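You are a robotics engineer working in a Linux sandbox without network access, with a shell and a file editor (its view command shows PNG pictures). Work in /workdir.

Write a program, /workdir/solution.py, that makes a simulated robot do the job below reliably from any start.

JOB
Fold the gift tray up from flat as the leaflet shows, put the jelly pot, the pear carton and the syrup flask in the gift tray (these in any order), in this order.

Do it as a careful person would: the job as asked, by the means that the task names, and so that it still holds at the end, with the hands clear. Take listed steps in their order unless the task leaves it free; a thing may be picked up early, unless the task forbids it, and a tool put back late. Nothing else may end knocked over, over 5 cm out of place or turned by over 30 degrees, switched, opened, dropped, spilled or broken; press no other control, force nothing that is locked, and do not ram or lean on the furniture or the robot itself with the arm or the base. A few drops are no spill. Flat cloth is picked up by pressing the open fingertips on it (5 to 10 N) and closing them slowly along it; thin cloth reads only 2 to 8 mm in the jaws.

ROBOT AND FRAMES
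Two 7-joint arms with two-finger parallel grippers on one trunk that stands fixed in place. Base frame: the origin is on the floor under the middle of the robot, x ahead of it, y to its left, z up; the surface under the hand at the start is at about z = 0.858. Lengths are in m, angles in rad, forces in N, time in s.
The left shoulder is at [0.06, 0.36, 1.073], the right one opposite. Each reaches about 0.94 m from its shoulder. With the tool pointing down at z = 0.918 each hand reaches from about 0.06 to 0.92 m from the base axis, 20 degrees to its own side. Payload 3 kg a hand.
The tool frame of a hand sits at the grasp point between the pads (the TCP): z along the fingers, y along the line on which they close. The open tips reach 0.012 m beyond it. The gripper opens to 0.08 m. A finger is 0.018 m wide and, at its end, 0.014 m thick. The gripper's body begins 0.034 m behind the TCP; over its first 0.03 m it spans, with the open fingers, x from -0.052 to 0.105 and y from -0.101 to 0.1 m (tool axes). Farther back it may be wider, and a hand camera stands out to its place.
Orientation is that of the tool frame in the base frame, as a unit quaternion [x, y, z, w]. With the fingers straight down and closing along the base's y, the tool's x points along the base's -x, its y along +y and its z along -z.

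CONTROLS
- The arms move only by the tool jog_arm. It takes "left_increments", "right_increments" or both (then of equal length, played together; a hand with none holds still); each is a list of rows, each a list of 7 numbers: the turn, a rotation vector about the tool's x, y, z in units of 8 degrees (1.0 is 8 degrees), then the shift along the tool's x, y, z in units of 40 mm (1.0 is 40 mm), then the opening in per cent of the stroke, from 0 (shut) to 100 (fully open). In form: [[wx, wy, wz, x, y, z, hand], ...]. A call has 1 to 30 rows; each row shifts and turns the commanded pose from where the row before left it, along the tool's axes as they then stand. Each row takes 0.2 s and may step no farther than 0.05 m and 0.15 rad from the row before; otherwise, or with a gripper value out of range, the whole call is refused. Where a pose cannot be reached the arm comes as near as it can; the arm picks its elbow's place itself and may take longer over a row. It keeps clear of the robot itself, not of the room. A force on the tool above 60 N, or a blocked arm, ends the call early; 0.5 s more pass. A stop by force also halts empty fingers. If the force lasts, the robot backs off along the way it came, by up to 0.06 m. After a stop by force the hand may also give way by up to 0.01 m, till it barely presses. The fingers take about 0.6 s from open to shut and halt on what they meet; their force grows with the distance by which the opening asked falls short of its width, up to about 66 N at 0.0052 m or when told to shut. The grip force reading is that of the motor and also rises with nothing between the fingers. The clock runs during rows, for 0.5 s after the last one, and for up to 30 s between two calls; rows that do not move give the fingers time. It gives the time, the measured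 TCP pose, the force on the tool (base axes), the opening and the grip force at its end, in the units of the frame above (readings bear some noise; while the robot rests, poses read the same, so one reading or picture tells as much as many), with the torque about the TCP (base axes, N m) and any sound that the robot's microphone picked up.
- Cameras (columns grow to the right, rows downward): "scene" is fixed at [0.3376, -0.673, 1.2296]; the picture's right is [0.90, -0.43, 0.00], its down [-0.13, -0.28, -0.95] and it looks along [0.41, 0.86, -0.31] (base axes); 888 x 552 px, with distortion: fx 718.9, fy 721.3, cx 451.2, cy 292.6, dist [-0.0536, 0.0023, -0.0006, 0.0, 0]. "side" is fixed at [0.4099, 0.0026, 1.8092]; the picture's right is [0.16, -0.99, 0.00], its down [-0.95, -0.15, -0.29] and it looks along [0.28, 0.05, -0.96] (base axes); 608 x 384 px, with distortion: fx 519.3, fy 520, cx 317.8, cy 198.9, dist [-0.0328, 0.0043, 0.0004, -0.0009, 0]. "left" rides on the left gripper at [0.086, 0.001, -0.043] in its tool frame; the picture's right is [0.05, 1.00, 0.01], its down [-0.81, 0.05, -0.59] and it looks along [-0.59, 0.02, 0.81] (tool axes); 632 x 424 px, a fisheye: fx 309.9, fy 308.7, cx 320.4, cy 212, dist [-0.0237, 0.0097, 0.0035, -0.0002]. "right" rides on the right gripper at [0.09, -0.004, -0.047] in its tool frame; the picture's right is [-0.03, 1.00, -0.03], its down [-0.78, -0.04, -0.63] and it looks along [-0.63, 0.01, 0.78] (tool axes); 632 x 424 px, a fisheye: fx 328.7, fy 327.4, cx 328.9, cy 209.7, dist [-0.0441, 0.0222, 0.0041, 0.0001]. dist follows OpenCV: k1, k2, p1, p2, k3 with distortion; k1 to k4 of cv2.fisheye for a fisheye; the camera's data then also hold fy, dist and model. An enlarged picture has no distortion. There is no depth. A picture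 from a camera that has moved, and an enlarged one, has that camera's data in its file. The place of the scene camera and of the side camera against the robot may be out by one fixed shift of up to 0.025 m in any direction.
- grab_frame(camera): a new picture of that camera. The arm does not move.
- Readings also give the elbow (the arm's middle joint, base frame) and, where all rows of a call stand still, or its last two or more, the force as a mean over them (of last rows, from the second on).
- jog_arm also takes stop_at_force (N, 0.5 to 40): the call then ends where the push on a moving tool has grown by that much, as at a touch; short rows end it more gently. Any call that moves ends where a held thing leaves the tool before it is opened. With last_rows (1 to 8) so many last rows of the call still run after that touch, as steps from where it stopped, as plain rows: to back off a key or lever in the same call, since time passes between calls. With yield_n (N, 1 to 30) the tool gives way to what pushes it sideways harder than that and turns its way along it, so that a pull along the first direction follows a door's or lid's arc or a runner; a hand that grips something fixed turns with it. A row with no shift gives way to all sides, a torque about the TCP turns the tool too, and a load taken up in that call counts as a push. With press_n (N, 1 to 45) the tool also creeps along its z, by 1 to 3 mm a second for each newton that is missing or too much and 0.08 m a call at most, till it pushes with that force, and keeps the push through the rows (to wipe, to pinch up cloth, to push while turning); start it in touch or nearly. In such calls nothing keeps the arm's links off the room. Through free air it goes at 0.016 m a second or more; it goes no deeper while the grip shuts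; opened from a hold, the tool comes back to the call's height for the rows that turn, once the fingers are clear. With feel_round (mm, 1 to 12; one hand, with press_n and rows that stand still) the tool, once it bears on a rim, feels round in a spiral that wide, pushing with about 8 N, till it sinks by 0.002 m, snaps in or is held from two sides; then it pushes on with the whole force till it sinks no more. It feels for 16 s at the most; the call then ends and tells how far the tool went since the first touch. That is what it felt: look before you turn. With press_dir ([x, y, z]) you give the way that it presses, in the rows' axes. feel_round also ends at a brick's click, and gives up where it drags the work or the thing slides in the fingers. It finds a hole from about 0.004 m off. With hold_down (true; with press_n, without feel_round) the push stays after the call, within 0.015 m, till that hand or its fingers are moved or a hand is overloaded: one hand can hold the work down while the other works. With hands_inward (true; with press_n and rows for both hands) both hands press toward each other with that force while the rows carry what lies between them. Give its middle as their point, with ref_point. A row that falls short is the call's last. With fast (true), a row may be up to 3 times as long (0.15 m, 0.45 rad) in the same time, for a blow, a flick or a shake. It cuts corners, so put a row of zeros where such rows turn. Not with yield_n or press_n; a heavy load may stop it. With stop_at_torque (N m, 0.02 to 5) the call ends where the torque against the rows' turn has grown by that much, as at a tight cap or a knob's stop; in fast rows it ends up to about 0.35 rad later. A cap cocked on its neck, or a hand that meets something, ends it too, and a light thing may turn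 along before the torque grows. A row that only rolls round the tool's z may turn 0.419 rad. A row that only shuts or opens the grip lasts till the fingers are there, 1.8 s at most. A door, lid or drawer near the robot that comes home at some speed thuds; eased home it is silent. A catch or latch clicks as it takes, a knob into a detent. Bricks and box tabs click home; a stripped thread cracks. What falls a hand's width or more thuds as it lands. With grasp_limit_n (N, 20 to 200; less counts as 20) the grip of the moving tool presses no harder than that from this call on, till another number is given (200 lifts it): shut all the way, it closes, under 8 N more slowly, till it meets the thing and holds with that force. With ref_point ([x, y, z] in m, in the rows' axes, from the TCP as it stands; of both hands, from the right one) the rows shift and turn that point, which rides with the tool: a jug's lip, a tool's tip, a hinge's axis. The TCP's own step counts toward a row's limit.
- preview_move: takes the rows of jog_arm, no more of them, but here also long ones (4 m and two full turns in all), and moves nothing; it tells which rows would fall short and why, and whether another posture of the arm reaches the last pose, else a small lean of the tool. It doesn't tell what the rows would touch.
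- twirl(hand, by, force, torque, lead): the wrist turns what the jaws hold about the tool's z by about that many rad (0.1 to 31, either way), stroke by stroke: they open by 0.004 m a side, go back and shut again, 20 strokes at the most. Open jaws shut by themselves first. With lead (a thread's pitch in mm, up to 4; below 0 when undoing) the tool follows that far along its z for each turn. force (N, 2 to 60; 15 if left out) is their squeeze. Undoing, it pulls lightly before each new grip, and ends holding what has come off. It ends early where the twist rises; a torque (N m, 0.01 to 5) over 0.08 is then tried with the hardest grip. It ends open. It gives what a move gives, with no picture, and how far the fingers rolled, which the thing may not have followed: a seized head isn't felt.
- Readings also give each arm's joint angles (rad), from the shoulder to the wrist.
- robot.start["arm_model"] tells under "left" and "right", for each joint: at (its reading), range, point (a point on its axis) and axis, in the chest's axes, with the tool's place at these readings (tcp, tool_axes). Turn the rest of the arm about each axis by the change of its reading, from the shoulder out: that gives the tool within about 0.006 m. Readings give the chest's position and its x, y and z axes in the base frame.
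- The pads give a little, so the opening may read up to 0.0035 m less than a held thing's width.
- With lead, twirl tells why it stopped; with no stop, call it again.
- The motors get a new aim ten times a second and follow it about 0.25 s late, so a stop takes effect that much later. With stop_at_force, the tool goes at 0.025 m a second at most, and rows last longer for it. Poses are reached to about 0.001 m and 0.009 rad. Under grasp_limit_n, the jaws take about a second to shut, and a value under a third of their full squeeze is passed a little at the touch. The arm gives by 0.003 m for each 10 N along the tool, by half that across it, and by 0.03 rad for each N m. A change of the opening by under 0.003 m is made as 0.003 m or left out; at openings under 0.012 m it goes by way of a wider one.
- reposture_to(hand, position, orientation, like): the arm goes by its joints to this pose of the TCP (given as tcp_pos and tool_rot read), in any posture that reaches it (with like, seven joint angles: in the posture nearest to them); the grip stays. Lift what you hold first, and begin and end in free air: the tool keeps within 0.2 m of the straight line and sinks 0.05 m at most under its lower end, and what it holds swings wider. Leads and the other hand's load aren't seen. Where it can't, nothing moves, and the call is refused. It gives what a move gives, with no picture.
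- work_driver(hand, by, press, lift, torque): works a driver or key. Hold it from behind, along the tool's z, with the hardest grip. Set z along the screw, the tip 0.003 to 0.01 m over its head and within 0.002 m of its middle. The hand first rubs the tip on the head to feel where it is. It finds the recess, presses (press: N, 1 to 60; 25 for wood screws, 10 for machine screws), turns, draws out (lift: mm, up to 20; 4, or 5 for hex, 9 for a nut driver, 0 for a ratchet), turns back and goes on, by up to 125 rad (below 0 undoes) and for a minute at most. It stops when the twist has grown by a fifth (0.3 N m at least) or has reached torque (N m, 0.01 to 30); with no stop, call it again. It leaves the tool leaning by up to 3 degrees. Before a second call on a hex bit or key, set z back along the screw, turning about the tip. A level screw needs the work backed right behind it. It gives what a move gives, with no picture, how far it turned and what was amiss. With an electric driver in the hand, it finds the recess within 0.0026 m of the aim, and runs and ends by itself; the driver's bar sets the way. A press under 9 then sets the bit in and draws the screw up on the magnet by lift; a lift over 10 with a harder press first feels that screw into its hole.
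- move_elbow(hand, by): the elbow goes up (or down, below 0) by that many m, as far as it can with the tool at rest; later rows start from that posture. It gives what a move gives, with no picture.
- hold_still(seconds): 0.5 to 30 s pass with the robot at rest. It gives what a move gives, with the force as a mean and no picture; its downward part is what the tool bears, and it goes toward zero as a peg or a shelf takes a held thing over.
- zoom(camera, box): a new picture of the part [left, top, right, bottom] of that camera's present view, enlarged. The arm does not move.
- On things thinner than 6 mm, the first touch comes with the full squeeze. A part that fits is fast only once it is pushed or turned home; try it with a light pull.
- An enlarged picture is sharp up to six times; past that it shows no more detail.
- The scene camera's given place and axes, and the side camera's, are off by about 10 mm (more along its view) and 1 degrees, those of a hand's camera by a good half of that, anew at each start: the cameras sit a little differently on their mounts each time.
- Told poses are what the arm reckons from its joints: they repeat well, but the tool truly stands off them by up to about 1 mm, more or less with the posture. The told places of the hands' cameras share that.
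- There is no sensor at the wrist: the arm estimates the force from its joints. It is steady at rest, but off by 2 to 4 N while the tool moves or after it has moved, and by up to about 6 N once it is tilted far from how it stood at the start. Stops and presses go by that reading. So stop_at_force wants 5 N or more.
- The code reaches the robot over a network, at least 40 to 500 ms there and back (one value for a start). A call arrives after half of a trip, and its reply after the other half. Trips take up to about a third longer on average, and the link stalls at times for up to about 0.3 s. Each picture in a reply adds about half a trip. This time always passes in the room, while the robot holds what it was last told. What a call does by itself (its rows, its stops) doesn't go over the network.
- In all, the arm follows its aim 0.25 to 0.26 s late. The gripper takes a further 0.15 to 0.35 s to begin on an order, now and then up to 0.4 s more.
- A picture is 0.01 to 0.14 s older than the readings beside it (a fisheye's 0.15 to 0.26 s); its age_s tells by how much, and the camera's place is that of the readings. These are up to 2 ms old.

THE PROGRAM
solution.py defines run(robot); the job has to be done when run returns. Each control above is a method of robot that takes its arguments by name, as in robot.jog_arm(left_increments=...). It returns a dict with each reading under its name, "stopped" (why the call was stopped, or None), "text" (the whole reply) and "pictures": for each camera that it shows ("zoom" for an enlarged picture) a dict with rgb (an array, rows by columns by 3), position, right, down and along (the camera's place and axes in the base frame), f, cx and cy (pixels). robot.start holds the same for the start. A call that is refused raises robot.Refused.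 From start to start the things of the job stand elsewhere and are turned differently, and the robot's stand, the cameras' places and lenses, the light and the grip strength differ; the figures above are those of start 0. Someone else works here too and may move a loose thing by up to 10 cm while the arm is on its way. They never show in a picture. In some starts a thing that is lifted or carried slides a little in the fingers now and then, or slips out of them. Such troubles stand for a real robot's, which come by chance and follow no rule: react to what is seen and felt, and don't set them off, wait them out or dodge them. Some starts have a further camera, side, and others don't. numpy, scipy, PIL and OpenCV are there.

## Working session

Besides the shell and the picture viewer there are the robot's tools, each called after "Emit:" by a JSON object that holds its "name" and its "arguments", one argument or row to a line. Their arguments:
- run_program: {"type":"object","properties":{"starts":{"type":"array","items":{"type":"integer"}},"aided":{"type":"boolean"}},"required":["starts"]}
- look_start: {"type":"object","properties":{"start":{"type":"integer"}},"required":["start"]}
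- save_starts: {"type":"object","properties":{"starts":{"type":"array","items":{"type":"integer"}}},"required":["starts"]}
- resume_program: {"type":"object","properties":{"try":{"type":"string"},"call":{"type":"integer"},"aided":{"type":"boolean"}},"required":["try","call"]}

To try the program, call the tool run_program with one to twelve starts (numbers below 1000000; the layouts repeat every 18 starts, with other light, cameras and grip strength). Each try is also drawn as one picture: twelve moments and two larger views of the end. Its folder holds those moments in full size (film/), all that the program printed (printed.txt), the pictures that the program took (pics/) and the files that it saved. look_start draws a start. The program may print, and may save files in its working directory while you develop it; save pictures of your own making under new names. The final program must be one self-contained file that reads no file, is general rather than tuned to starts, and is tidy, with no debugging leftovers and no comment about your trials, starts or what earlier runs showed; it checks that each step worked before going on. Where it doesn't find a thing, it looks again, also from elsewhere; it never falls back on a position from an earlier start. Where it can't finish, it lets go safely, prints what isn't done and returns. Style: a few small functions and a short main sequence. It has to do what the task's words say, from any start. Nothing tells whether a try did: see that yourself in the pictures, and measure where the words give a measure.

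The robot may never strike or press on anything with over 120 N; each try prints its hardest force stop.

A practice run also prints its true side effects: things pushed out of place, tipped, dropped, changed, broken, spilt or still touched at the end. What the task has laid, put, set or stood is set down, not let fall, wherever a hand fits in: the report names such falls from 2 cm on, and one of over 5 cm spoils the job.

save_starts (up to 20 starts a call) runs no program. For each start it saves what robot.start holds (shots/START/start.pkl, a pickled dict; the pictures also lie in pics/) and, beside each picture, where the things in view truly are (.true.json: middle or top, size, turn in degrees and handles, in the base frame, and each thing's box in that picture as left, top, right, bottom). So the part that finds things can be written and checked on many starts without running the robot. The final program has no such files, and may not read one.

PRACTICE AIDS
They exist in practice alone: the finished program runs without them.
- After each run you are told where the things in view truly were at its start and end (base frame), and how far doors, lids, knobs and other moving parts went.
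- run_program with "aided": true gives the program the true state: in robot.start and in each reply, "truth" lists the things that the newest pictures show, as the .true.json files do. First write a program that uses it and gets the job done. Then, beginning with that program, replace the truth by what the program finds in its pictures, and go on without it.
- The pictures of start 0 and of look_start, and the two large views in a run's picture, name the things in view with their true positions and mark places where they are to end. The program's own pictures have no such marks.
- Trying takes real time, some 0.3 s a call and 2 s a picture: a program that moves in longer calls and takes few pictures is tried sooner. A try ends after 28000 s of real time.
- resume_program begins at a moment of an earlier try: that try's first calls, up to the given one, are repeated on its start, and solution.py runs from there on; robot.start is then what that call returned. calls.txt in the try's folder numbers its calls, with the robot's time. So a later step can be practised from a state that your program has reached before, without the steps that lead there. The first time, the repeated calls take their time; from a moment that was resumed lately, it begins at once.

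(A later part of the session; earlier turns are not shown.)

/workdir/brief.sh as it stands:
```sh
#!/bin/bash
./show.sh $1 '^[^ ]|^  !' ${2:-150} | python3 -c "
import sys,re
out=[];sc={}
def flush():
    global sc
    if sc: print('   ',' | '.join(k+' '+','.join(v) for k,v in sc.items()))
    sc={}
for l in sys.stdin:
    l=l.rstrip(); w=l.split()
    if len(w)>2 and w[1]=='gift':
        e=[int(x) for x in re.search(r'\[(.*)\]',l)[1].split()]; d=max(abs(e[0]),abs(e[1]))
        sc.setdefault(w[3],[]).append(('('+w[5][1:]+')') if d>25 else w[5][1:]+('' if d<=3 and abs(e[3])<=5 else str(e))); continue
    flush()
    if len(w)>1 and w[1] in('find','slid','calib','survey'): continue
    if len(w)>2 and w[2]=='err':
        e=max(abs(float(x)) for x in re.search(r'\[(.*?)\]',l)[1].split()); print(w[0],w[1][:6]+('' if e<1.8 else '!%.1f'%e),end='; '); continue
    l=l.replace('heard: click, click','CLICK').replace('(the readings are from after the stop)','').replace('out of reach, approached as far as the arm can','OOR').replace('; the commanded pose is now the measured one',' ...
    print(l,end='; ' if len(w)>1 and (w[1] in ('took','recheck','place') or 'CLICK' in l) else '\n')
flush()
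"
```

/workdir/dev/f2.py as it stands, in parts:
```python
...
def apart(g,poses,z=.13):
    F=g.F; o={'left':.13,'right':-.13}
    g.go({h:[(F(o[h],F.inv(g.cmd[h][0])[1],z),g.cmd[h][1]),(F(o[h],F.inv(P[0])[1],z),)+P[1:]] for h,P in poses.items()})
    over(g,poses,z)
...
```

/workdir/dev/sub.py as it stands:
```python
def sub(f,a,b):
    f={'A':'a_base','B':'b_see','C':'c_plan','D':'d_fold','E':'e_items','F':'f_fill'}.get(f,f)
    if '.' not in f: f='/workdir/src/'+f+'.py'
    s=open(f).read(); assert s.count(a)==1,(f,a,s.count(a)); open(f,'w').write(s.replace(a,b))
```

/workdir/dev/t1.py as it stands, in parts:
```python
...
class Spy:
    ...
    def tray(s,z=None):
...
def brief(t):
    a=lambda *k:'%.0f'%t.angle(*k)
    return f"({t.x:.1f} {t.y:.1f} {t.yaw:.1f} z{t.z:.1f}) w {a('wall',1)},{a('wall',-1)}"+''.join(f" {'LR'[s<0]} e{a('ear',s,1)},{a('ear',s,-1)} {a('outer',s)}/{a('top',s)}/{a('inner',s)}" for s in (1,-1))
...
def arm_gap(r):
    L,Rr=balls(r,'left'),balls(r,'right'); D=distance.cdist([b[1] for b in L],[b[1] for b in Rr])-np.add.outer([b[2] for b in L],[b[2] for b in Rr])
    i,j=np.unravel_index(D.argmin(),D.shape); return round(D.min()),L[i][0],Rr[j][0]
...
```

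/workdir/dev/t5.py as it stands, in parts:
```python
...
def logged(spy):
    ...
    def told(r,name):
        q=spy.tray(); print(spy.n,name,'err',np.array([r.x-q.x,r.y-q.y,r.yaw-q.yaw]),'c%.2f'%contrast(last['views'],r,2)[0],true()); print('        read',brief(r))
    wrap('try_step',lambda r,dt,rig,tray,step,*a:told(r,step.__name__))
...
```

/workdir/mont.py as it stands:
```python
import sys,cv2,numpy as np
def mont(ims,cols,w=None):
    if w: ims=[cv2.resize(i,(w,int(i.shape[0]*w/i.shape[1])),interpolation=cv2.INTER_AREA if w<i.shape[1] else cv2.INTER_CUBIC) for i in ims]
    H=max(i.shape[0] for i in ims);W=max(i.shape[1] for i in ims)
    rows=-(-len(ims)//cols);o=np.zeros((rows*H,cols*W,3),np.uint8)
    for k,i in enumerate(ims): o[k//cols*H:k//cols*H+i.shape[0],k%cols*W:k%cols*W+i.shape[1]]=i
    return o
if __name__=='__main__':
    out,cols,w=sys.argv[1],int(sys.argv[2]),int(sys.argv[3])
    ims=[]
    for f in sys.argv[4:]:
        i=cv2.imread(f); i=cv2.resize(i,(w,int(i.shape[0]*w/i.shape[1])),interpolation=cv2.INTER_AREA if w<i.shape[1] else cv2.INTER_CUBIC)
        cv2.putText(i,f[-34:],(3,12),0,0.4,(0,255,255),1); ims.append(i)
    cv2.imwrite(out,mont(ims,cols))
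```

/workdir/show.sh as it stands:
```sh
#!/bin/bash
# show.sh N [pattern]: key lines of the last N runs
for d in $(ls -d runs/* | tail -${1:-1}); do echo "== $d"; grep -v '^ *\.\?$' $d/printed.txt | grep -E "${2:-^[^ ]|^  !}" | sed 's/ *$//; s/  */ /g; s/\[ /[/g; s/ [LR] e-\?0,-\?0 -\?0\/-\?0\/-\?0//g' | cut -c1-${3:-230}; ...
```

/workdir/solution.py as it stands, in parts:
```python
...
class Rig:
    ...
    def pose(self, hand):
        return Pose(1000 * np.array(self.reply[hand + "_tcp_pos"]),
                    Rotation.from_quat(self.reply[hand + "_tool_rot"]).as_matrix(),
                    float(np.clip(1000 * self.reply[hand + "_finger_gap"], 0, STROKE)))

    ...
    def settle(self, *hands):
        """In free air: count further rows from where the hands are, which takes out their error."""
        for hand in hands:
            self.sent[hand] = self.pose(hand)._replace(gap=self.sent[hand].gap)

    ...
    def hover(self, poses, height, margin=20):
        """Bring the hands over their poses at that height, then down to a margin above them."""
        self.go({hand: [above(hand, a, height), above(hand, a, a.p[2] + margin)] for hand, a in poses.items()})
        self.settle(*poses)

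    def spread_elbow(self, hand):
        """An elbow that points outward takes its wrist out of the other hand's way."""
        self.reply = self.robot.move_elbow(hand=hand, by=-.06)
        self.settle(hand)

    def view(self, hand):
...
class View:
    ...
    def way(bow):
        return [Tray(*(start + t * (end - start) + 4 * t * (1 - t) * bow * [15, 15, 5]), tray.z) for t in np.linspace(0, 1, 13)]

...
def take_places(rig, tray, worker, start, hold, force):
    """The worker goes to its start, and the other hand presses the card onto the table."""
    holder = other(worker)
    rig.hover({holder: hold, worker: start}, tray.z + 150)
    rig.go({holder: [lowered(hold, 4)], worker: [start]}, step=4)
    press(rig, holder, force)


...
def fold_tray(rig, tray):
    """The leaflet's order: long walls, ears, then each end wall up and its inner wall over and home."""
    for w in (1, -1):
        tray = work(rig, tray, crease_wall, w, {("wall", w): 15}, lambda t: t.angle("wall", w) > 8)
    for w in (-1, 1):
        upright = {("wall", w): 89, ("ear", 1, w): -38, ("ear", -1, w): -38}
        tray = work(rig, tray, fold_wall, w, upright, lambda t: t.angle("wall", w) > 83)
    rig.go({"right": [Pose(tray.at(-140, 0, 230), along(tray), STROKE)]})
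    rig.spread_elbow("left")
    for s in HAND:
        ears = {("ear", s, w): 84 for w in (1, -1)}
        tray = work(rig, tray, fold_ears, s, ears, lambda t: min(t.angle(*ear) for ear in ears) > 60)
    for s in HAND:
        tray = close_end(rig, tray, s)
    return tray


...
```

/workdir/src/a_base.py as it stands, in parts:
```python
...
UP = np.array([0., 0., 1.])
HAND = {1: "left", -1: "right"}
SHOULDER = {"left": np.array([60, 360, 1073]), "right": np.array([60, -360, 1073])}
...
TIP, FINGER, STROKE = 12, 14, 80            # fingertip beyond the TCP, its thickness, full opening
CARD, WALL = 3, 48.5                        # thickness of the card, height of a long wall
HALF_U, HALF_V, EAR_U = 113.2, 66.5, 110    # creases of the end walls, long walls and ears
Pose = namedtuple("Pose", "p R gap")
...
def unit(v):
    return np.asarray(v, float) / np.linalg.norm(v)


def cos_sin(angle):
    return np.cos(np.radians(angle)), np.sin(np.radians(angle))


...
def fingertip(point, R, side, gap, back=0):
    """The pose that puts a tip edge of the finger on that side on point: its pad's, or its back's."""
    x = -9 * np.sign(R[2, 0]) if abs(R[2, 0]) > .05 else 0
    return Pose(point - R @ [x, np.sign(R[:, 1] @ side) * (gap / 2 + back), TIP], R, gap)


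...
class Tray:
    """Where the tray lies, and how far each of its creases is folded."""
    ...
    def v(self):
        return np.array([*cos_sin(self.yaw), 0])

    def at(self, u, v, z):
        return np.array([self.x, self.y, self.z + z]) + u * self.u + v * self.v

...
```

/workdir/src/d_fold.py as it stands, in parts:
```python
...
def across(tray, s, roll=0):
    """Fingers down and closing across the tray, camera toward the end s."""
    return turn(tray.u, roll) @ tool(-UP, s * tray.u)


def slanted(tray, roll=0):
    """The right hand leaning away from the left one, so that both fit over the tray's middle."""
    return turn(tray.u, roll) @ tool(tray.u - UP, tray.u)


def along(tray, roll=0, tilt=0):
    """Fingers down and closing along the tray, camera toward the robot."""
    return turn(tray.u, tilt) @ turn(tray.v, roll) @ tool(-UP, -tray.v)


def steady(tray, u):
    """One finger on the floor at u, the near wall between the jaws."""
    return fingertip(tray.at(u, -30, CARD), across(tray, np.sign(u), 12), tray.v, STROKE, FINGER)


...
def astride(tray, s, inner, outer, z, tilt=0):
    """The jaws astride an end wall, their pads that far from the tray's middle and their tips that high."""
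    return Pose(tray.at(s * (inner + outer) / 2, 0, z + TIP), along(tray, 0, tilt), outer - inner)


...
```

```bash
cd /workdir && ./show.sh 1 '.' 400; python3 -c "
import glob,cv2,numpy as np
ims=[cv2.resize(cv2.imread(sorted(glob.glob('runs/116_start16/pics/*'+f))[-1]),(760,480)) for f in ('scene.png','side.png') if glob.glob('runs/116_start16/pics/*'+f)]
cv2.imwrite('v/m.png',np.hstack(ims))"
```

```text
== runs/116_start16
start (3, 'strut', 'bulge') -32 0 l e[210 260 1346] az-19(-24) q[42 19 -19 123 10 41 -82] r e[174 -206 1338] az54(54) q[47 22 17 123 124 13 38]
left-0.02 (3, 'strut', 'bulge') -64 0 l e[197 230 1340] az-14(-24) q[58 22 -35 123 20 42 -88] r e[174 -207 1338] az53(53) q[46 22 17 123 124 13 38]
left-0.03 (7, 'strut', 'bulge') -88 0 l e[187 209 1333] az-11(-24) q[67 25 -44 122 26 44 -92] r e[173 -207 1338] az54(54) q[47 21 17 123 124 13 38]
right-0.02 (41, 'strut', 'bulge') -87 -133 l e[187 209 1333] az-11(-24) q[67 25 -44 122 26 44 -92] r e[50 -150 1323] az29(54) q[110 29 -49 129 122 33 59]
right-0.02 (50, 'strut', 'bulge') -87 -171 l e[187 209 1333] az-11(-24) q[67 25 -44 122 26 44 -92] r e[15 -134 1305] az24(54) q[119 36 -59 130 123 39 64]
right0.1 (25, 'strut', 'bulge') -87 -69 l e[187 209 1333] az-11(-24) q[67 25 -44 122 26 44 -92] r e[110 -176 1339] az40(54) q[85 22 -23 126 121 23 51]
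left0.1 (24, 'strut', 'bulge') -66 -69 l e[196 228 1339] az-14(-24) q[59 23 -36 123 20 43 -88] r e[110 -177 1339] az40(54) q[85 22 -23 126 121 23 51]
turned (291, 'bulge', 'bulge') 48 32 l e[90 409 1394] az-4(2) q[42 -13 -43 135 -10 55 46] r e[107 -368 1396] az36(32) q[69 -10 -35 128 -5 65 47]
-0.05 (324, 'bulge', 'bulge') 176 33 l e[101 537 1344] az-20(2) q[77 -36 -73 133 -37 65 66] r e[107 -369 1396] az37(32) q[69 -10 -35 128 -5 65 47]
0.1 (297, 'bulge', 'bulge') 73 32 l e[91 434 1390] az-7(2) q[55 -16 -55 135 -16 56 50] r e[107 -368 1396] az36(32) q[69 -10 -35 128 -5 65 47]
-0.05 (324, 'bulge', 'bulge') 175 33 l e[101 537 1345] az-20(2) q[77 -35 -73 133 -37 65 66] r e[107 -369 1396] az37(32) q[69 -10 -35 128 -5 65 47]
0.1 (297, 'bulge', 'bulge') 74 32 l e[91 435 1389] az-7(2) q[55 -16 -55 135 -16 56 50] r e[107 -368 1396] az36(32) q[69 -10 -35 128 -5 65 47]
turned (292, 'bulge', 'bulge') 56 32 l e[91 417 1393] az-5(2) q[47 -14 -48 135 -12 56 87] r e[107 -368 1396] az36(32) q[69 -10 -35 128 -5 65 47]
-0.05 (324, 'bulge', 'bulge') 177 33 l e[102 538 1344] az-20(2) q[78 -36 -73 133 -38 66 106] r e[107 -369 1396] az37(32) q[69 -10 -35 128 -5 65 47]
0.1 (284, 'bulge', 'bulge') 18 32 l e[91 379 1398] az-0(2) q[18 -10 -19 135 -4 55 81] r e[107 -368 1396] az36(32) q[69 -10 -35 128 -5 65 47]
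-0.05 (320, 'bulge', 'bulge') 163 33 l e[99 524 1353] az-19(2) q[76 -33 -72 133 -35 64 104] r e[107 -369 1396] az37(32) q[69 -10 -35 128 -5 65 47]
0.1 (287, 'bulge', 'bulge') 32 32 l e[91 393 1396] az-2(2) q[32 -11 -33 135 -7 55 83] r e[107 -368 1396] az36(32) q[69 -10 -35 128 -5 65 47]
```

View /workdir/v/m.png

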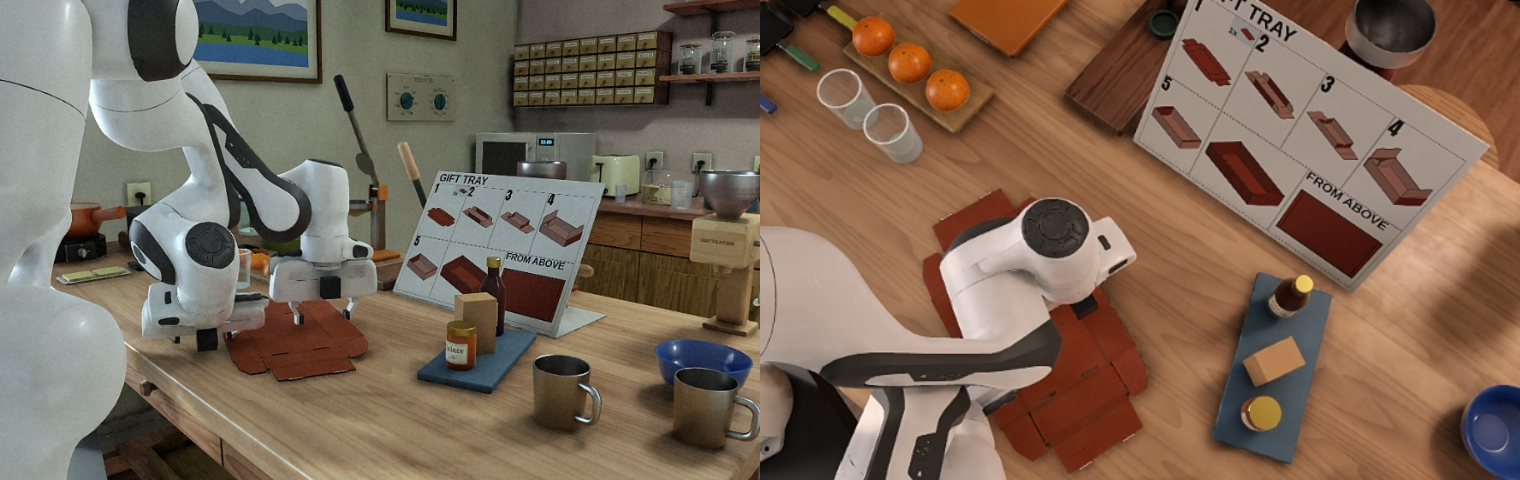

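```bash
cd /workdir && cat > dev/k1.py <<'E'
exec(open('/workdir/dev/vv.py').read())
M=pickle.load(open('/workdir/shots/8/start.pkl','rb'))['arm_model']; ARM=M; CH=np.array([0,0,1073.]); A=np.array
def rot(a,t):
    K=np.array([[0,-a[2],a[1]],[a[2],0,-a[0]],[-a[1],a[0],0]]); return np.eye(3)+np.sin(t)*K+(1-np.cos(t))*K@K
def fk(h,q):
    m=M[h]; R=np.eye(3); t=np.zeros(3); P=[];X=[]
    for i in range(7):
        p=1000*A(m['point'][i]); a=A(m['axis'][i]); P.append(R@p+t+CH); X.append(R@a)
        r=rot(a,q[i]-m['at'][i]); t=t+R@(p-r@p); R=R@r
    return R@(1000*A(m['tcp']))+t+CH,R@A(m['tool_axes']).T,A(P),A(X)
def reading(h,q):
    p,R,P,X=fk(h,q); return {h+'_tcp_pos':p/1000,h+'_tool_rot':Rotation.from_matrix(R).as_quat(),h+'_elbow':P[3]/1000,h+'_joint angles':q}
def ik(h,p,R,sw,q=None,N=14):
    q=A(M[h]['at']) if q is None else q.copy(); p0,R0,_,_=fk(h,q); w=Rotation.from_matrix(R@R0.T).as_rotvec(); sg=1 if h=='left' else -1
    for k in range(N+5):
        t=min(1,(k+1)/N); pp=p0+(p-p0)*t; RR=Rotation.from_rotvec(w*t).as_matrix()@R0
        a,B,P,X=fk(h,q); n=sg*unit(np.cross(UP,pp-207*RR[:,2]-SHOULDER[h]))
        J=np.vstack([np.cross(X,a-P).T,X.T*300,.3*(np.cross(X,P[3]-P)@n)*(np.arange(7)<3)]); e=np.r_[pp-a,300*Rotation.from_matrix(RR@B.T).as_rotvec(),.3*np.clip(sw-(P[3]-SHOULDER[h])@n,-25,25)]
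        q=q+J.T@np.linalg.solve(J@J.T+30*np.eye(7),e)
    return q
def scenes(t):
    o={}
    for w in (1,-1):
        hold=fingertip(t.at(-5,w*99,CARD),slanted(t,-5*w),-w*t.v,50 if w>0 else STROKE,FINGER)
        for a in (0,42):
            c,s=cos_sin(a); o[f'cr{w}/{a}']=fingertip(t.at(5,w*(HALF_V-181*c),181*s),across(t,1,-3*w),-w*t.v,STROKE),hold
        R=slanted(t) if w>0 else across(t,1)
        hold=fingertip(t.at(w*30,-w*30,CARD),across(t,1,12) if w>0 else slanted(t,-4),w*t.v,STROKE,FINGER)
        for out,z in (60,2),(-40,3):
            gap=np.clip(2*(15-out),0,STROKE if w>0 else 30); p=fingertip(t.at(-w*30,w*(HALF_V+out),z),R,-w*t.v,gap,FINGER)
            o[f'fw{w}/{out}']=(hold,p) if w>0 else (p,hold)
    for s in HAND:
        o[f'lock{s}']=(astride(t,s,78,130,30),steady(t,-75*s))[::s]
        o[f'raise{s}']=(fingertip(t.at(s*102,0,68),along(t,-s*12),s*t.u,34),steady(t,-65*s))[::s]
        o[f'ear{s}']=(Pose(t.at(s*75,-50,42),across(t,s),0),steady(t,-80*s))[::s]
    return o
if __name__=='__main__':
  print(' '*14,*['%8s'%k for k in scenes(Tray(0,0,0,0))])
  for pl in (495,140,-10),(500,110,10),(500,230,0),(500,310,-10):
    t=Tray(*pl,860); S=scenes(t); print(pl)
    QL={sw:[reading('left',ik('left',*v[0][:2],sw)) for v in S.values()] for sw in (-30,60,170)}
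    QR={sw:[reading('right',ik('right',*v[1][:2],sw)) for v in S.values()] for sw in (-100,0,60)}
    for a,b in product(QL,QR): print('  L%4d R%4d '%(a,b),*['%8d'%arm_gap({**l,**r})[0] for l,r in zip(QL[a],QR[b])])
E
python3 dev/k1.py
```

```text
                  cr1/0   cr1/42   fw1/60  fw1/-40   cr-1/0  cr-1/42  fw-1/60 fw-1/-40    lock1   raise1     ear1   lock-1  raise-1    ear-1
(495, 140, -10)
  L -30 R-100        81       39       83       50       32       43      119       58       -2       11      -47      -25      -11      -22
  L -30 R   0        78       36       80       50        5       19      121       59        8       11      -13       17       22        7
  L -30 R  60        63       29       76       48      -20        3      113       55        8       11       10       42       48        7
  L  60 R-100        81       39       83       50       43       37      119       58       13       25      -11        8       18       -4
  L  60 R   0        78       36       80       50       15       16      121       59       46       41       23       49       52       36
  L  60 R  60        63       29       76       48      -18        8      113       55       50       41       48       74       79       43
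  L 170 R-100        81       39       83       50       56       48      119       58       47       48       31       48       56       32
  L 170 R   0        78       36       80       50       28       28      121       59       82       81       63       89       91       63
  L 170 R  60        63       29       76       48        2       24      113       55       89       86       63       89       92       63
(500, 110, 10)
  L -30 R-100        49       18       60       53       28       25       96       63      -27      -11      -35      -19        6      -51
  L -30 R   0        79       38       81       50       26       24      119       58        8       18       -9        7       16       -9
  L -30 R  60        66       30       76       48       29       26      108       53       31       38       13       30       33       16
  L  60 R-100        49       18       70       53       39       39       96       63       12       10        6       16       36      -15
  L  60 R   0        79       38       81       50       37       37      119       58       46       41       35       44       50       25
  L  60 R  60        66       30       76       48       40       39      108       53       69       64       57       68       69       51
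  L 170 R-100        49       18       70       53       70       65       96       63       54       55       29       32       36       29
  L 170 R   0        79       38       81       50       68       64      119       58       89       88       62       73       70       63
  L 170 R  60        66       30       76       48       71       66      108       53       89       92       63       89       92       63
(500, 230, 0)
  L -30 R-100        66       30       74       48       49       55      107       52       -8        9      -57      -36      -16      -32
  L -30 R   0        60       29       76       49       38       45      102       51        5        9      -23        3       12        1
  L -30 R  60        56       42       82       44       37       44       96       54        5        9       -1       27       36        5
  L  60 R-100        66       30       77       48       57       49      107       52        3       18      -21       -3       12      -17
  L  60 R   0        60       29       76       49       47       39      102       51       36       38       13       35       41       22
  L  60 R  60        56       42       82       57       45       38       96       56       48       38       36       59       66       41
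  L 170 R-100        66       30       77       48       69       58      107       52       38       38       22       38       49       18
  L 170 R   0        60       29       76       49       58       49      102       51       72       70       56       75       80       58
  L 170 R  60        56       42       82       57       57       48       96       56       89       83       63       89       92       63
(500, 310, -10)
  L -30 R-100        47       33       58       11       77      106       87       11      -28       -5      -28      -21       -6      -31
  L -30 R   0        57       48       57        6       77      101       76        2      -28       -5      -17       15       27      -31
  L -30 R  60        70       97       66       20      -15       52       72       15      -28       -5      -17       23       29      -31
  L  60 R-100        56       33       77       46       67       96       97       53        6        8      -27       -5       10       -6
  L  60 R   0        57       48       83       42       67       93       96       52        6        8        6       34       46        4
  L  60 R  60        82       97      102       55      -23       57      114       62        6        8       27       57       65        4
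  L 170 R-100        56       33       77       53       74       89       97       53       34       43        6       28       41       14
  L 170 R   0        57       48       83       61       74       86       96       60       48       43       41       67       78       40
  L 170 R  60        82       97      108       90        0       71      114       93       48       43       63       89       92       40
```

```bash
cd /workdir && python3 - <<'E'
exec(open('/workdir/dev/sub.py').read())
sub('A','''    def spread_elbow(self, hand):
        """An elbow that points outward takes its wrist out of the other hand's way."""
        self.reply = self.robot.move_elbow(hand=hand, by=-.06)
        self.settle(hand)
''','''    def spread_elbow(self):
        """Swing the left elbow outward, which keeps the two wrists apart. The hand has to be well clear."""
        like = [1.3, -.6, -1.27, 2.33, -.65, 1.13, self.reply["left_joint angles"][6] + .4]
        self.reply = self.robot.reposture_to(hand="left", position=self.reply["left_tcp_pos"],
                                             orientation=self.reply["left_tool_rot"], like=like)
        self.settle("left")

    def keep_elbow_out(self):
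        """The elbow creeps back as the hand moves: lower it again, with the hand at rest."""
        aside = unit(np.cross(UP, self.pose("left").p - SHOULDER["left"]))
        out = (np.array(self.reply["left_elbow"]) - SHOULDER["left"] / 1000) @ aside
        if 0 < out < .14:
            self.reply = self.robot.move_elbow(hand="left", by=float(out ** 2 - .18 ** 2) / .6)
            self.settle("left")
''')
sub('D','''    rig.hover({holder: hold, worker: start}, tray.z + 150)
''','''    rig.hover({holder: hold, worker: start}, tray.z + 150)
    rig.keep_elbow_out()
''')
sub('D','''    rig.spread_elbow("left")
''','')
sub('D','''inner wall over and home."""
''','''inner wall over and home."""
    rig.spread_elbow()
''')
sub('/workdir/dev/t5.py',"""print('        read',brief(r))""","""print('        read',brief(r)); print('  gap',name,*min(spy.log),'| L',min(x[4] for x in spy.log),max(x[4] for x in spy.log),'R',min(x[5] for x in spy.log),max(x[5] for x in spy.log)); spy.log.clear()""")
E
cat src/*.py dev/t1.py dev/t5.py > solution.py
```

```text
(no output)
```

Emit:
{"name": "run_program", "arguments": {
  "starts": [12,14,16],
  "aided": true
}}

```text
start 12: the program ran to its end; ended at 652 s after 350 calls; force stops 0; side effects: none; picture: runs/117_start12/film.png
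truly, at the start (base frame, m): gift tray middle [0.663, 0.2, 0.868], turned 40.0 degrees; jelly pot middle [0.574, -0.048, 0.911], turned -36.0 degrees; gift tray inside top [0.66, 0.203, 0.87], turned 40.0 degrees; pear carton middle [0.656, -0.084, 0.918], turned -5.0 degrees; syrup flask middle [0.737, -0.108, 0.948], turned 45.0 degrees; hazelnut cup middle [0.58, -0.246, 0.904], turned -116.0 degrees; gift tray back wall middle [0.604, 0.269, 0.868], turned to 0.0 degrees (shut 90.0, open 0.0); oat cup middle [0.542, -0.37, 0.904], turned -95.0 degrees; gift tray right back ear middle [0.711, 0.358, 0.868], turned to 0.0 degrees (shut 90.0, open 0.0); gift tray right board middle [0.662, -0.08, 0.872], turned -107.0 degrees; gift tray left back ear middle [0.499, 0.177, 0.868], turned to 0.0 degrees (shut 90.0, open 0.0); gift tray right outer wall middle [0.767, 0.289, 0.868], turned to 0.0 degrees (shut 90.0, open 0.0); gift tray right wall top middle [0.788, 0.307, 0.868], turned to 0.0 degrees (shut 90.0, open 0.0); gift tray left front ear middle [0.615, 0.041, 0.868], turned to 0.0 degrees (shut 90.0, open 0.0); gift tray left inner wall middle [0.517, 0.075, 0.868], turned to 0.0 degrees (shut 90.0, open 0.0); gift tray right inner wall middle [0.809, 0.324, 0.868], turned to 0.0 degrees (shut 90.0, open 0.0)
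truly, at the end (base frame, m): gift tray middle [0.516, 0.179, 0.868], turned 82.0 degrees; jelly pot middle [0.509, 0.12, 0.902], turned 16.0 degrees; gift tray inside top [0.512, 0.179, 0.87], turned 82.0 degrees; pear carton middle [0.524, 0.236, 0.909], turned 82.0 degrees; syrup flask middle [0.495, 0.176, 0.94], turned 67.0 degrees; gift tray right wall top middle [0.531, 0.288, 0.916], turned to 89.0 degrees (shut 90.0, open 0.0); gift tray right inner wall middle [0.531, 0.284, 0.893], turned to 90.2 degrees (shut 90.0, open 0.0); gift tray right outer wall middle [0.532, 0.291, 0.892], turned to 89.4 degrees (shut 90.0, open 0.0); gift tray right back ear middle [0.494, 0.293, 0.891], turned to 89.6 degrees (shut 90.0, open 0.0); gift tray right front ear middle [0.568, 0.283, 0.891], turned to 89.6 degrees (shut 90.0, open 0.0); gift tray back wall middle [0.45, 0.188, 0.892], turned to 89.4 degrees (shut 90.0, open 0.0); gift tray front wall middle [0.583, 0.17, 0.892], turned to 89.4 degrees (shut 90.0, open 0.0); gift tray right board middle [0.662, -0.08, 0.872], turned -107.0 degrees; gift tray left wall top middle [0.501, 0.069, 0.916], turned to 87.6 degrees (shut 90.0, open 0.0); gift tray left inner wall middle [0.502, 0.073, 0.893], turned to 91.6 degrees (shut 90.0, open 0.0); gift tray left outer wall middle [0.501, 0.066, 0.892], turned to 89.4 degrees (shut 90.0, open 0.0)
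truly, parts that move: gift tray back wall turns from 90 (shut) to 0 (open) degrees: 0 at the start, -0.1 to 161.9 on the way, 89.4 at the end; gift tray right back ear turns from 90 (shut) to 0 (open) degrees: 0 at the start, -78.9 to 154.6 on the way, 89.6 at the end; gift tray left back ear turns from 90 (shut) to 0 (open) degrees: 0 at the start, -78.9 to 155.1 on the way, 89.6 at the end; gift tray right outer wall turns from 90 (shut) to 0 (open) degrees: 0 at the start, 0 to 90.6 on the way, 89.4 at the end; gift tray right wall top turns from 90 (shut) to 0 (open) degrees: 0 at the start, 0 to 91.1 on the way, 89 at the end; gift tray left front ear turns from 90 (shut) to 0 (open) degrees: 0 at the start, -66 to 156.1 on the way, 89.6 at the end; gift tray left inner wall turns from 90 (shut) to 0 (open) degrees: 0 at the start, 0 to 135.2 on the way, 91.6 at the end; gift tray right inner wall turns from 90 (shut) to 0 (open) degrees: 0 at the start, 0 to 130.6 on the way, 90.2 at the end
                                                                                                                                                                                                                                                                                                                                                                                                                                                                                                                                                                                                                                                                                                                                                                                                                                                                                                                                                                                                                                                                                                                                                                                                                                                                                                                                                                                                                                         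                                                                                                                                                                                                                                                                                                                                                                                                                                                                                                                                                                                                                                                                                                                                                                                                                                                                                                                                                                                                                                                                                                                                                         .

start 14: the program ran to its end; ended at 720 s after 346 calls; force stops 0; side effects: none; picture: runs/117_start14/film.png
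truly, at the start (base frame, m): gift tray middle [0.599, 0.205, 0.852], turned -104.0 degrees; jelly pot middle [0.511, -0.099, 0.894], turned -3.0 degrees; gift tray inside top [0.602, 0.204, 0.853], turned -104.0 degrees; pear carton middle [0.62, -0.101, 0.902], turned 147.0 degrees; syrup flask middle [0.712, -0.095, 0.932], turned 70.0 degrees; gift tray right board middle [0.619, -0.09, 0.856], turned -87.0 degrees; hazelnut cup middle [0.648, -0.243, 0.888], turned -95.0 degrees; gift tray right inner wall middle [0.553, 0.018, 0.852], turned to 0.0 degrees (shut 90.0, open 0.0); gift tray right wall top middle [0.559, 0.045, 0.852], turned to 0.0 degrees (shut 90.0, open 0.0); gift tray right outer wall middle [0.566, 0.071, 0.852], turned to 0.0 degrees (shut 90.0, open 0.0); gift tray right back ear middle [0.652, 0.048, 0.852], turned to 0.0 degrees (shut 90.0, open 0.0); gift tray right front ear middle [0.478, 0.091, 0.852], turned to 0.0 degrees (shut 90.0, open 0.0); gift tray left front ear middle [0.545, 0.361, 0.852], turned to 0.0 degrees (shut 90.0, open 0.0); gift tray left outer wall middle [0.632, 0.338, 0.852], turned to 0.0 degrees (shut 90.0, open 0.0); gift tray left wall top middle [0.638, 0.365, 0.852], turned to 0.0 degrees (shut 90.0, open 0.0); gift tray left inner wall middle [0.645, 0.391, 0.852], turned to 0.0 degrees (shut 90.0, open 0.0)
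truly, at the end (base frame, m): gift tray middle [0.512, 0.182, 0.851], turned -92.0 degrees; jelly pot middle [0.515, 0.244, 0.885], turned 70.0 degrees; gift tray inside top [0.516, 0.181, 0.853], turned -92.0 degrees; pear carton middle [0.509, 0.124, 0.893], turned -93.0 degrees; syrup flask middle [0.491, 0.189, 0.922], turned 98.0 degrees; gift tray left wall top middle [0.516, 0.292, 0.9], turned to 87.1 degrees (shut 90.0, open 0.0); gift tray left inner wall middle [0.516, 0.288, 0.876], turned to 92.0 degrees (shut 90.0, open 0.0); gift tray left outer wall middle [0.516, 0.295, 0.876], turned to 89.4 degrees (shut 90.0, open 0.0); gift tray left back ear middle [0.554, 0.29, 0.875], turned to 89.6 degrees (shut 90.0, open 0.0); gift tray left front ear middle [0.479, 0.293, 0.875], turned to 89.6 degrees (shut 90.0, open 0.0); gift tray back wall middle [0.579, 0.179, 0.876], turned to 89.4 degrees (shut 90.0, open 0.0); gift tray front wall middle [0.445, 0.184, 0.876], turned to 89.4 degrees (shut 90.0, open 0.0); gift tray right board middle [0.619, -0.09, 0.856], turned -87.0 degrees; gift tray right wall top middle [0.507, 0.071, 0.9], turned to 87.7 degrees (shut 90.0, open 0.0); gift tray right back ear middle [0.545, 0.07, 0.875], turned to 89.6 degrees (shut 90.0, open 0.0); gift tray right inner wall middle [0.508, 0.075, 0.876], turned to 91.4 degrees (shut 90.0, open 0.0)
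truly, parts that move: gift tray right inner wall turns from 90 (shut) to 0 (open) degrees: 0 at the start, 0 to 136.5 on the way, 91.4 at the end; gift tray right wall top turns from 90 (shut) to 0 (open) degrees: 0 at the start, 0 to 89 on the way, 87.7 at the end; gift tray right outer wall turns from 90 (shut) to 0 (open) degrees: 0 at the start, -0.1 to 90.7 on the way, 89.4 at the end; gift tray right back ear turns from 90 (shut) to 0 (open) degrees: 0 at the start, -66.8 to 154.6 on the way, 89.6 at the end; gift tray right front ear turns from 90 (shut) to 0 (open) degrees: 0 at the start, -78.9 to 156.1 on the way, 89.6 at the end; gift tray left front ear turns from 90 (shut) to 0 (open) degrees: 0 at the start, -78.9 to 155.3 on the way, 89.6 at the end; gift tray left outer wall turns from 90 (shut) to 0 (open) degrees: 0 at the start, -0.1 to 90.6 on the way, 89.4 at the end; gift tray left wall top turns from 90 (shut) to 0 (open) degrees: 0 at the start, 0 to 89.9 on the way, 87.1 at the end
                                                                                                                                                                                                                                                                                                                                                                                                                                                                                                                                                                                                                                                                                                                                                                                                                                                                                                                                                                                                                                                                                                                                                                                                                                                                                                                                                                                                                                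                                                                                                                                                                                                                                                                                                                                                                                                                                                                                                                                                                                                                                                                                                                                                                                                                                                                                                                                                                                                                                                                                                                                                                  .

start 16: the program ran to its end; ended at 778 s after 385 calls; force stops 0; side effects: none; picture: runs/117_start16/film.png
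truly, at the start (base frame, m): gift tray middle [0.594, 0.168, 0.865], turned -91.0 degrees; jelly pot middle [0.663, -0.171, 0.909], turned -73.0 degrees; gift tray inside top [0.598, 0.168, 0.867], turned -91.0 degrees; pear carton middle [0.72, -0.132, 0.922], turned 164.0 degrees; syrup flask middle [0.8, -0.08, 0.944], turned -76.0 degrees; gift tray left front ear middle [0.507, 0.309, 0.865], turned to 0.0 degrees (shut 90.0, open 0.0); gift tray front wall middle [0.503, 0.17, 0.865], turned to 0.0 degrees (shut 90.0, open 0.0); gift tray left outer wall middle [0.596, 0.305, 0.865], turned to 0.0 degrees (shut 90.0, open 0.0); gift tray right inner wall middle [0.591, -0.024, 0.865], turned to 0.0 degrees (shut 90.0, open 0.0); gift tray left wall top middle [0.597, 0.333, 0.865], turned to 0.0 degrees (shut 90.0, open 0.0); gift tray left inner wall middle [0.597, 0.36, 0.865], turned to 0.0 degrees (shut 90.0, open 0.0); gift tray right wall top middle [0.591, 0.003, 0.865], turned to 0.0 degrees (shut 90.0, open 0.0); gift tray right board middle [0.732, -0.138, 0.87], turned -58.0 degrees; gift tray right front ear middle [0.502, 0.03, 0.865], turned to 0.0 degrees (shut 90.0, open 0.0); gift tray right outer wall middle [0.592, 0.031, 0.865], turned to 0.0 degrees (shut 90.0, open 0.0); juice glass middle [0.514, 0.501, 0.906], turned 103.0 degrees
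truly, at the end (base frame, m): gift tray middle [0.514, 0.135, 0.865], turned -98.0 degrees; jelly pot middle [0.505, 0.072, 0.899], turned -2.0 degrees; gift tray inside top [0.518, 0.135, 0.866], turned -98.0 degrees; pear carton middle [0.544, 0.189, 0.912], turned -97.0 degrees; syrup flask middle [0.491, 0.133, 0.934], turned -54.0 degrees; gift tray left wall top middle [0.529, 0.245, 0.913], turned to 88.7 degrees (shut 90.0, open 0.0); gift tray left inner wall middle [0.528, 0.241, 0.89], turned to 90.4 degrees (shut 90.0, open 0.0); gift tray left outer wall middle [0.529, 0.248, 0.889], turned to 89.4 degrees (shut 90.0, open 0.0); gift tray left front ear middle [0.491, 0.249, 0.888], turned to 89.6 degrees (shut 90.0, open 0.0); gift tray left back ear middle [0.566, 0.239, 0.888], turned to 89.6 degrees (shut 90.0, open 0.0); gift tray front wall middle [0.448, 0.144, 0.889], turned to 89.4 degrees (shut 90.0, open 0.0); gift tray back wall middle [0.58, 0.126, 0.889], turned to 89.4 degrees (shut 90.0, open 0.0); gift tray right board middle [0.732, -0.138, 0.87], turned -58.0 degrees; gift tray right wall top middle [0.499, 0.026, 0.913], turned to 87.7 degrees (shut 90.0, open 0.0); gift tray right inner wall middle [0.5, 0.03, 0.89], turned to 91.5 degrees (shut 90.0, open 0.0); gift tray right outer wall middle [0.499, 0.023, 0.889], turned to 89.4 degrees (shut 90.0, open 0.0)
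truly, parts that move: gift tray left front ear turns from 90 (shut) to 0 (open) degrees: 0 at the start, -78 to 157.6 on the way, 89.6 at the end; gift tray front wall turns from 90 (shut) to 0 (open) degrees: 0 at the start, -0.1 to 160.9 on the way, 89.4 at the end; gift tray left outer wall turns from 90 (shut) to 0 (open) degrees: 0 at the start, -0.1 to 90.6 on the way, 89.4 at the end; gift tray right inner wall turns from 90 (shut) to 0 (open) degrees: 0 at the start, 0 to 135.2 on the way, 91.5 at the end; gift tray left wall top turns from 90 (shut) to 0 (open) degrees: 0 at the start, 0 to 90.2 on the way, 88.7 at the end; gift tray left inner wall turns from 90 (shut) to 0 (open) degrees: 0 at the start, 0 to 132.7 on the way, 90.4 at the end; gift tray right wall top turns from 90 (shut) to 0 (open) degrees: 0 at the start, -0.5 to 89.1 on the way, 87.7 at the end; gift tray right front ear turns from 90 (shut) to 0 (open) degrees: 0 at the start, -78 to 154.8 on the way, 89.6 at the end
                                                                                                                                                                                                                                                                                                                                                                                                                                                                                                                                                                                                                                                                                                                                                                                                                                                                                                                                                                                                                                                                                                                                                                                                                                                                                                                                                                                                                                       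                                                                                                                                                                                                                                                                                                                                                                                                                                                                                                                                                                                                                                                                                                                                                                                                                                                                                                                                                                                                                                                                                                                                                           .
```

```bash
cd /workdir && ./brief.sh 3 200; ./show.sh 3 '^  gap' | grep -v survey | sed 's/ gap //' | paste -sd';'
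```

```text
== runs/117_start12
9 place (515.0 300.0 -10.0 z860.0) w 0,0; 47 crease; 66 crease; 86 fold_w; 103 fold_w; 125 fold_e; 143 fold_e; 166 raise_;  ! 191 CLICK 34.0 10.5; 191 press 8.5 2 z5.5 g9.5 7.6
205 lock_e; 223 raise_;  ! 241 CLICK 13.8 34.6; 242 press 8.5 2 z6.4 g9.5 9.3
260 lock_e; FOLDED 260
    pot .31 | carton .34 | flask .36
    carton .28
293 took pear carton [-3.7 0. 24. 26. ] gap 42.8/43.0 4.2; 295 recheck -1.2 0.2 c0.28; 298 set [-0.8 0.4 -4.1] [-1.7 0.6 0.6]
    pot .31,(.12) | carton (.20),.39 | flask .36,(.11)
    pot .26
314 took jelly pot [30 0 24 26] gap 49.6/51.0 17.9; 316 recheck -1.1 0.9 c0.29; 319 set [0.4 -0.4 1.2] [-0.9 -0.1 0.1]
    pot .21,.37 | carton (.19),.39 | flask .36,(.13)
    flask .28
335 took syrup flask [15 0 24 26] gap 23.1/22.7 17.8; 337 recheck -1.5 0.6 c0.31; 340 set [-0.6 -0.2 1.5] [-0.7 0.3 0.6]
    pot .26,.29 | carton (.19),.37 | flask (.10),.34
The tray is folded, and the three gifts stand in it.
== runs/117_start14
10 place (500.0 290.0 -5.0 z860.0) w 0,0; 48 crease; 66 crease; 85 fold_w; 100 fold_w; 121 fold_e; 137 fold_e; 159 raise_;  ! 179 CLICK 41.1 8.9; 180 press 8.5 2 z5.9 g9.5 13.2
194 lock_e; 212 raise_;  ! 231 CLICK 11.4 38.6; 232 press 8.5 2 z6.3 g9.9 8.6
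250 lock_e; FOLDED 250
    pot .28 | carton .34 | flask .34
    pot .28
270 took jelly pot [15 0 24 26] gap 50.2/50.1 18.9; 272 recheck -0.9 7.5 c0.25; 275 set [0.8 -0.1 1.1] [-1.8 1.1 0.8]
    pot (.12),.34 | carton .33,(.16) | flask .33,(.15)
    carton .25
310 took pear carton [-33.1 25. 24. 26. ] gap 38.8/38.2 3.4; 312 recheck -1.4 -0.4 c0.35; 315 set [-0.3 -0.2 -0.6] [-1.5 1.2 2. ]
    pot (.12),.35 | carton .25,.37 | flask .34,(.16)
    flask .25
331 took syrup flask [15 0 24 26] gap 22.8/21.6 17.8; 333 recheck -1.5 -0.1 c0.29; 336 set [0.6 0.4 -2.6] [-1.6 1.4 1.2]
    pot (.12),.35 | carton .25,.31 | flask (.17),.29
The tray is folded, and the three gifts stand in it.
== runs/117_start16
10 place (490.0 140.0 -10.0 z860.0) w 0,0; 36 place (490.0 140.0 -5.0 z860.0) w 0,0; 72 crease; 90 crease; 107 crease; 124 fold_w; 140 fold_w; 160 fold_e; 176 fold_e; 197 raise_;  ! 214 CLICK 29.4 9.6; 215 press 8.5 2 z6.5 g9.8 7.1
229 lock_e; 246 raise_; 263 raise_;  ! 280 CLICK 13.4 33.0; 281 press 8.5 2 z6.1 g10.1 7.5
297 lock_e; FOLDED 297
    pot .33 | carton .35 | flask .33
    carton .27
328 took pear carton [-15.9 12. 24. 26. ] gap 40.6/40.5 3.6; 330 recheck -1.1 -2.4 c0.21; 333 set [0.7 -0.2 -2.5] [1.4 -0.9 0.7]
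    pot .33,(.13) | carton (.18),.35 | flask .33,(.09)
    pot .30
349 took jelly pot [15 0 24 26] gap 44.4/45.3 17.9; 351 recheck -1.4 -1.8 c0.24; 354 set [0.5 0.7 -1.6] [-0.8 -1.2 0.8]
    pot (.14),.34 | carton (.19),.34 | flask .33,(.10)
    flask .31
370 took syrup flask [15 12 24 26] gap 24.1/24.2 18.2; 372 recheck -1.8 -2.0 c0.24; 375 set [-0.8 -0.3 0.1] [0.3 -0.8 0.3]
    pot .14[24, -11, 5, 4, 2],.29 | carton (.20),.33 | flask (.09),.32
The tray is folded, and the three gifts stand in it.
== runs/117_start12;crease_wall 40 strut l7 11 2 21 | L -32 207 R -14 51;crease_wall 47 bulge l6 50 177 34 | L 155 186 R -7 44;fold_wall 62 l7 bulge 79 157 0 | L 153 205 R -12 0;fold_wall 66 l7 bulge 96 147 -4 | L 147 177 R -11 -4;fold_ears 25 bulge l7 117 162 48 | L 151 177 R 11 49;fold_ears 55 bulge l7 137 174 44 | L 133 189 R 25 44;raise_end 50 bulge l7 161 180 45 | L 112 232 R 35 46;lock_end 35 bulge l7 202 154 42 | L 154 240 R 36 49;raise_end 95 l7 l7 218 247 21 | L 235 247 R 15 37;lock_end 84 bulge bulge 257 238 19 | L 232 245 R 18 41;== runs/117_start14;crease_wall 41 l7 bulge 43 194 -2 | L -27 217 R -10 34;crease_wall 84 bulge bulge 51 188 49 | L 170 209 R 1 61;fold_wall 59 l7 bulge 78 162 10 | L 157 208 R -1 11;fold_wall 61 l7 bulge 94 155 10 | L 155 194 R 0 11;fold_ears 42 bulge l7 113 171 62 | L 163 197 R 20 63;fold_ears 63 bulge l7 131 140 58 | L 139 177 R 36 58;raise_end 66 bulge l7 154 191 61 | L 84 246 R 45 62;lock_end 57 bulge l7 191 172 53 | L 166 256 R 45 62;raise_end 96 l7 l7 207 258 30 | L 252 258 R 21 44;lock_end 96 l7 l7 221 254 29 | L 248 255 R 23 50;== runs/117_start16;crease_wall 40 l7 bulge 67 190 -16 | L -60 227 R -20 26;crease_wall 38 l7 bulge 85 189 -17 | L 173 225 R -20 -10;crease_wall 35 bulge bulge 101 196 -10 | L 176 218 R -13 -6;fold_wall 66 l7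 bulge 118 171 -16 | L 169 213 R -18 -10;fold_wall 54 l7 bulge 137 196 -16 | L 180 206 R -18 -11;fold_ears 71 l7 l7 155 186 12 | L 181 211 R 0 13;fold_ears 70 l7 l7 171 174 16 | L 173 193 R -1 16;raise_end 95 bulge l7 192 189 14 | L 89 244 R 3 15;lock_end 80 bulge l7 226 169 9 | L 167 252 R 3 18;raise_end 96 l7 l7 241 255 6 | L 249 256 R 0 6;raise_end 95 l7 l7 258 254 8 | L 248 255 R 1 9;lock_end 95 l7 l7 272 255 16 | L 246 255 R 3 18
```

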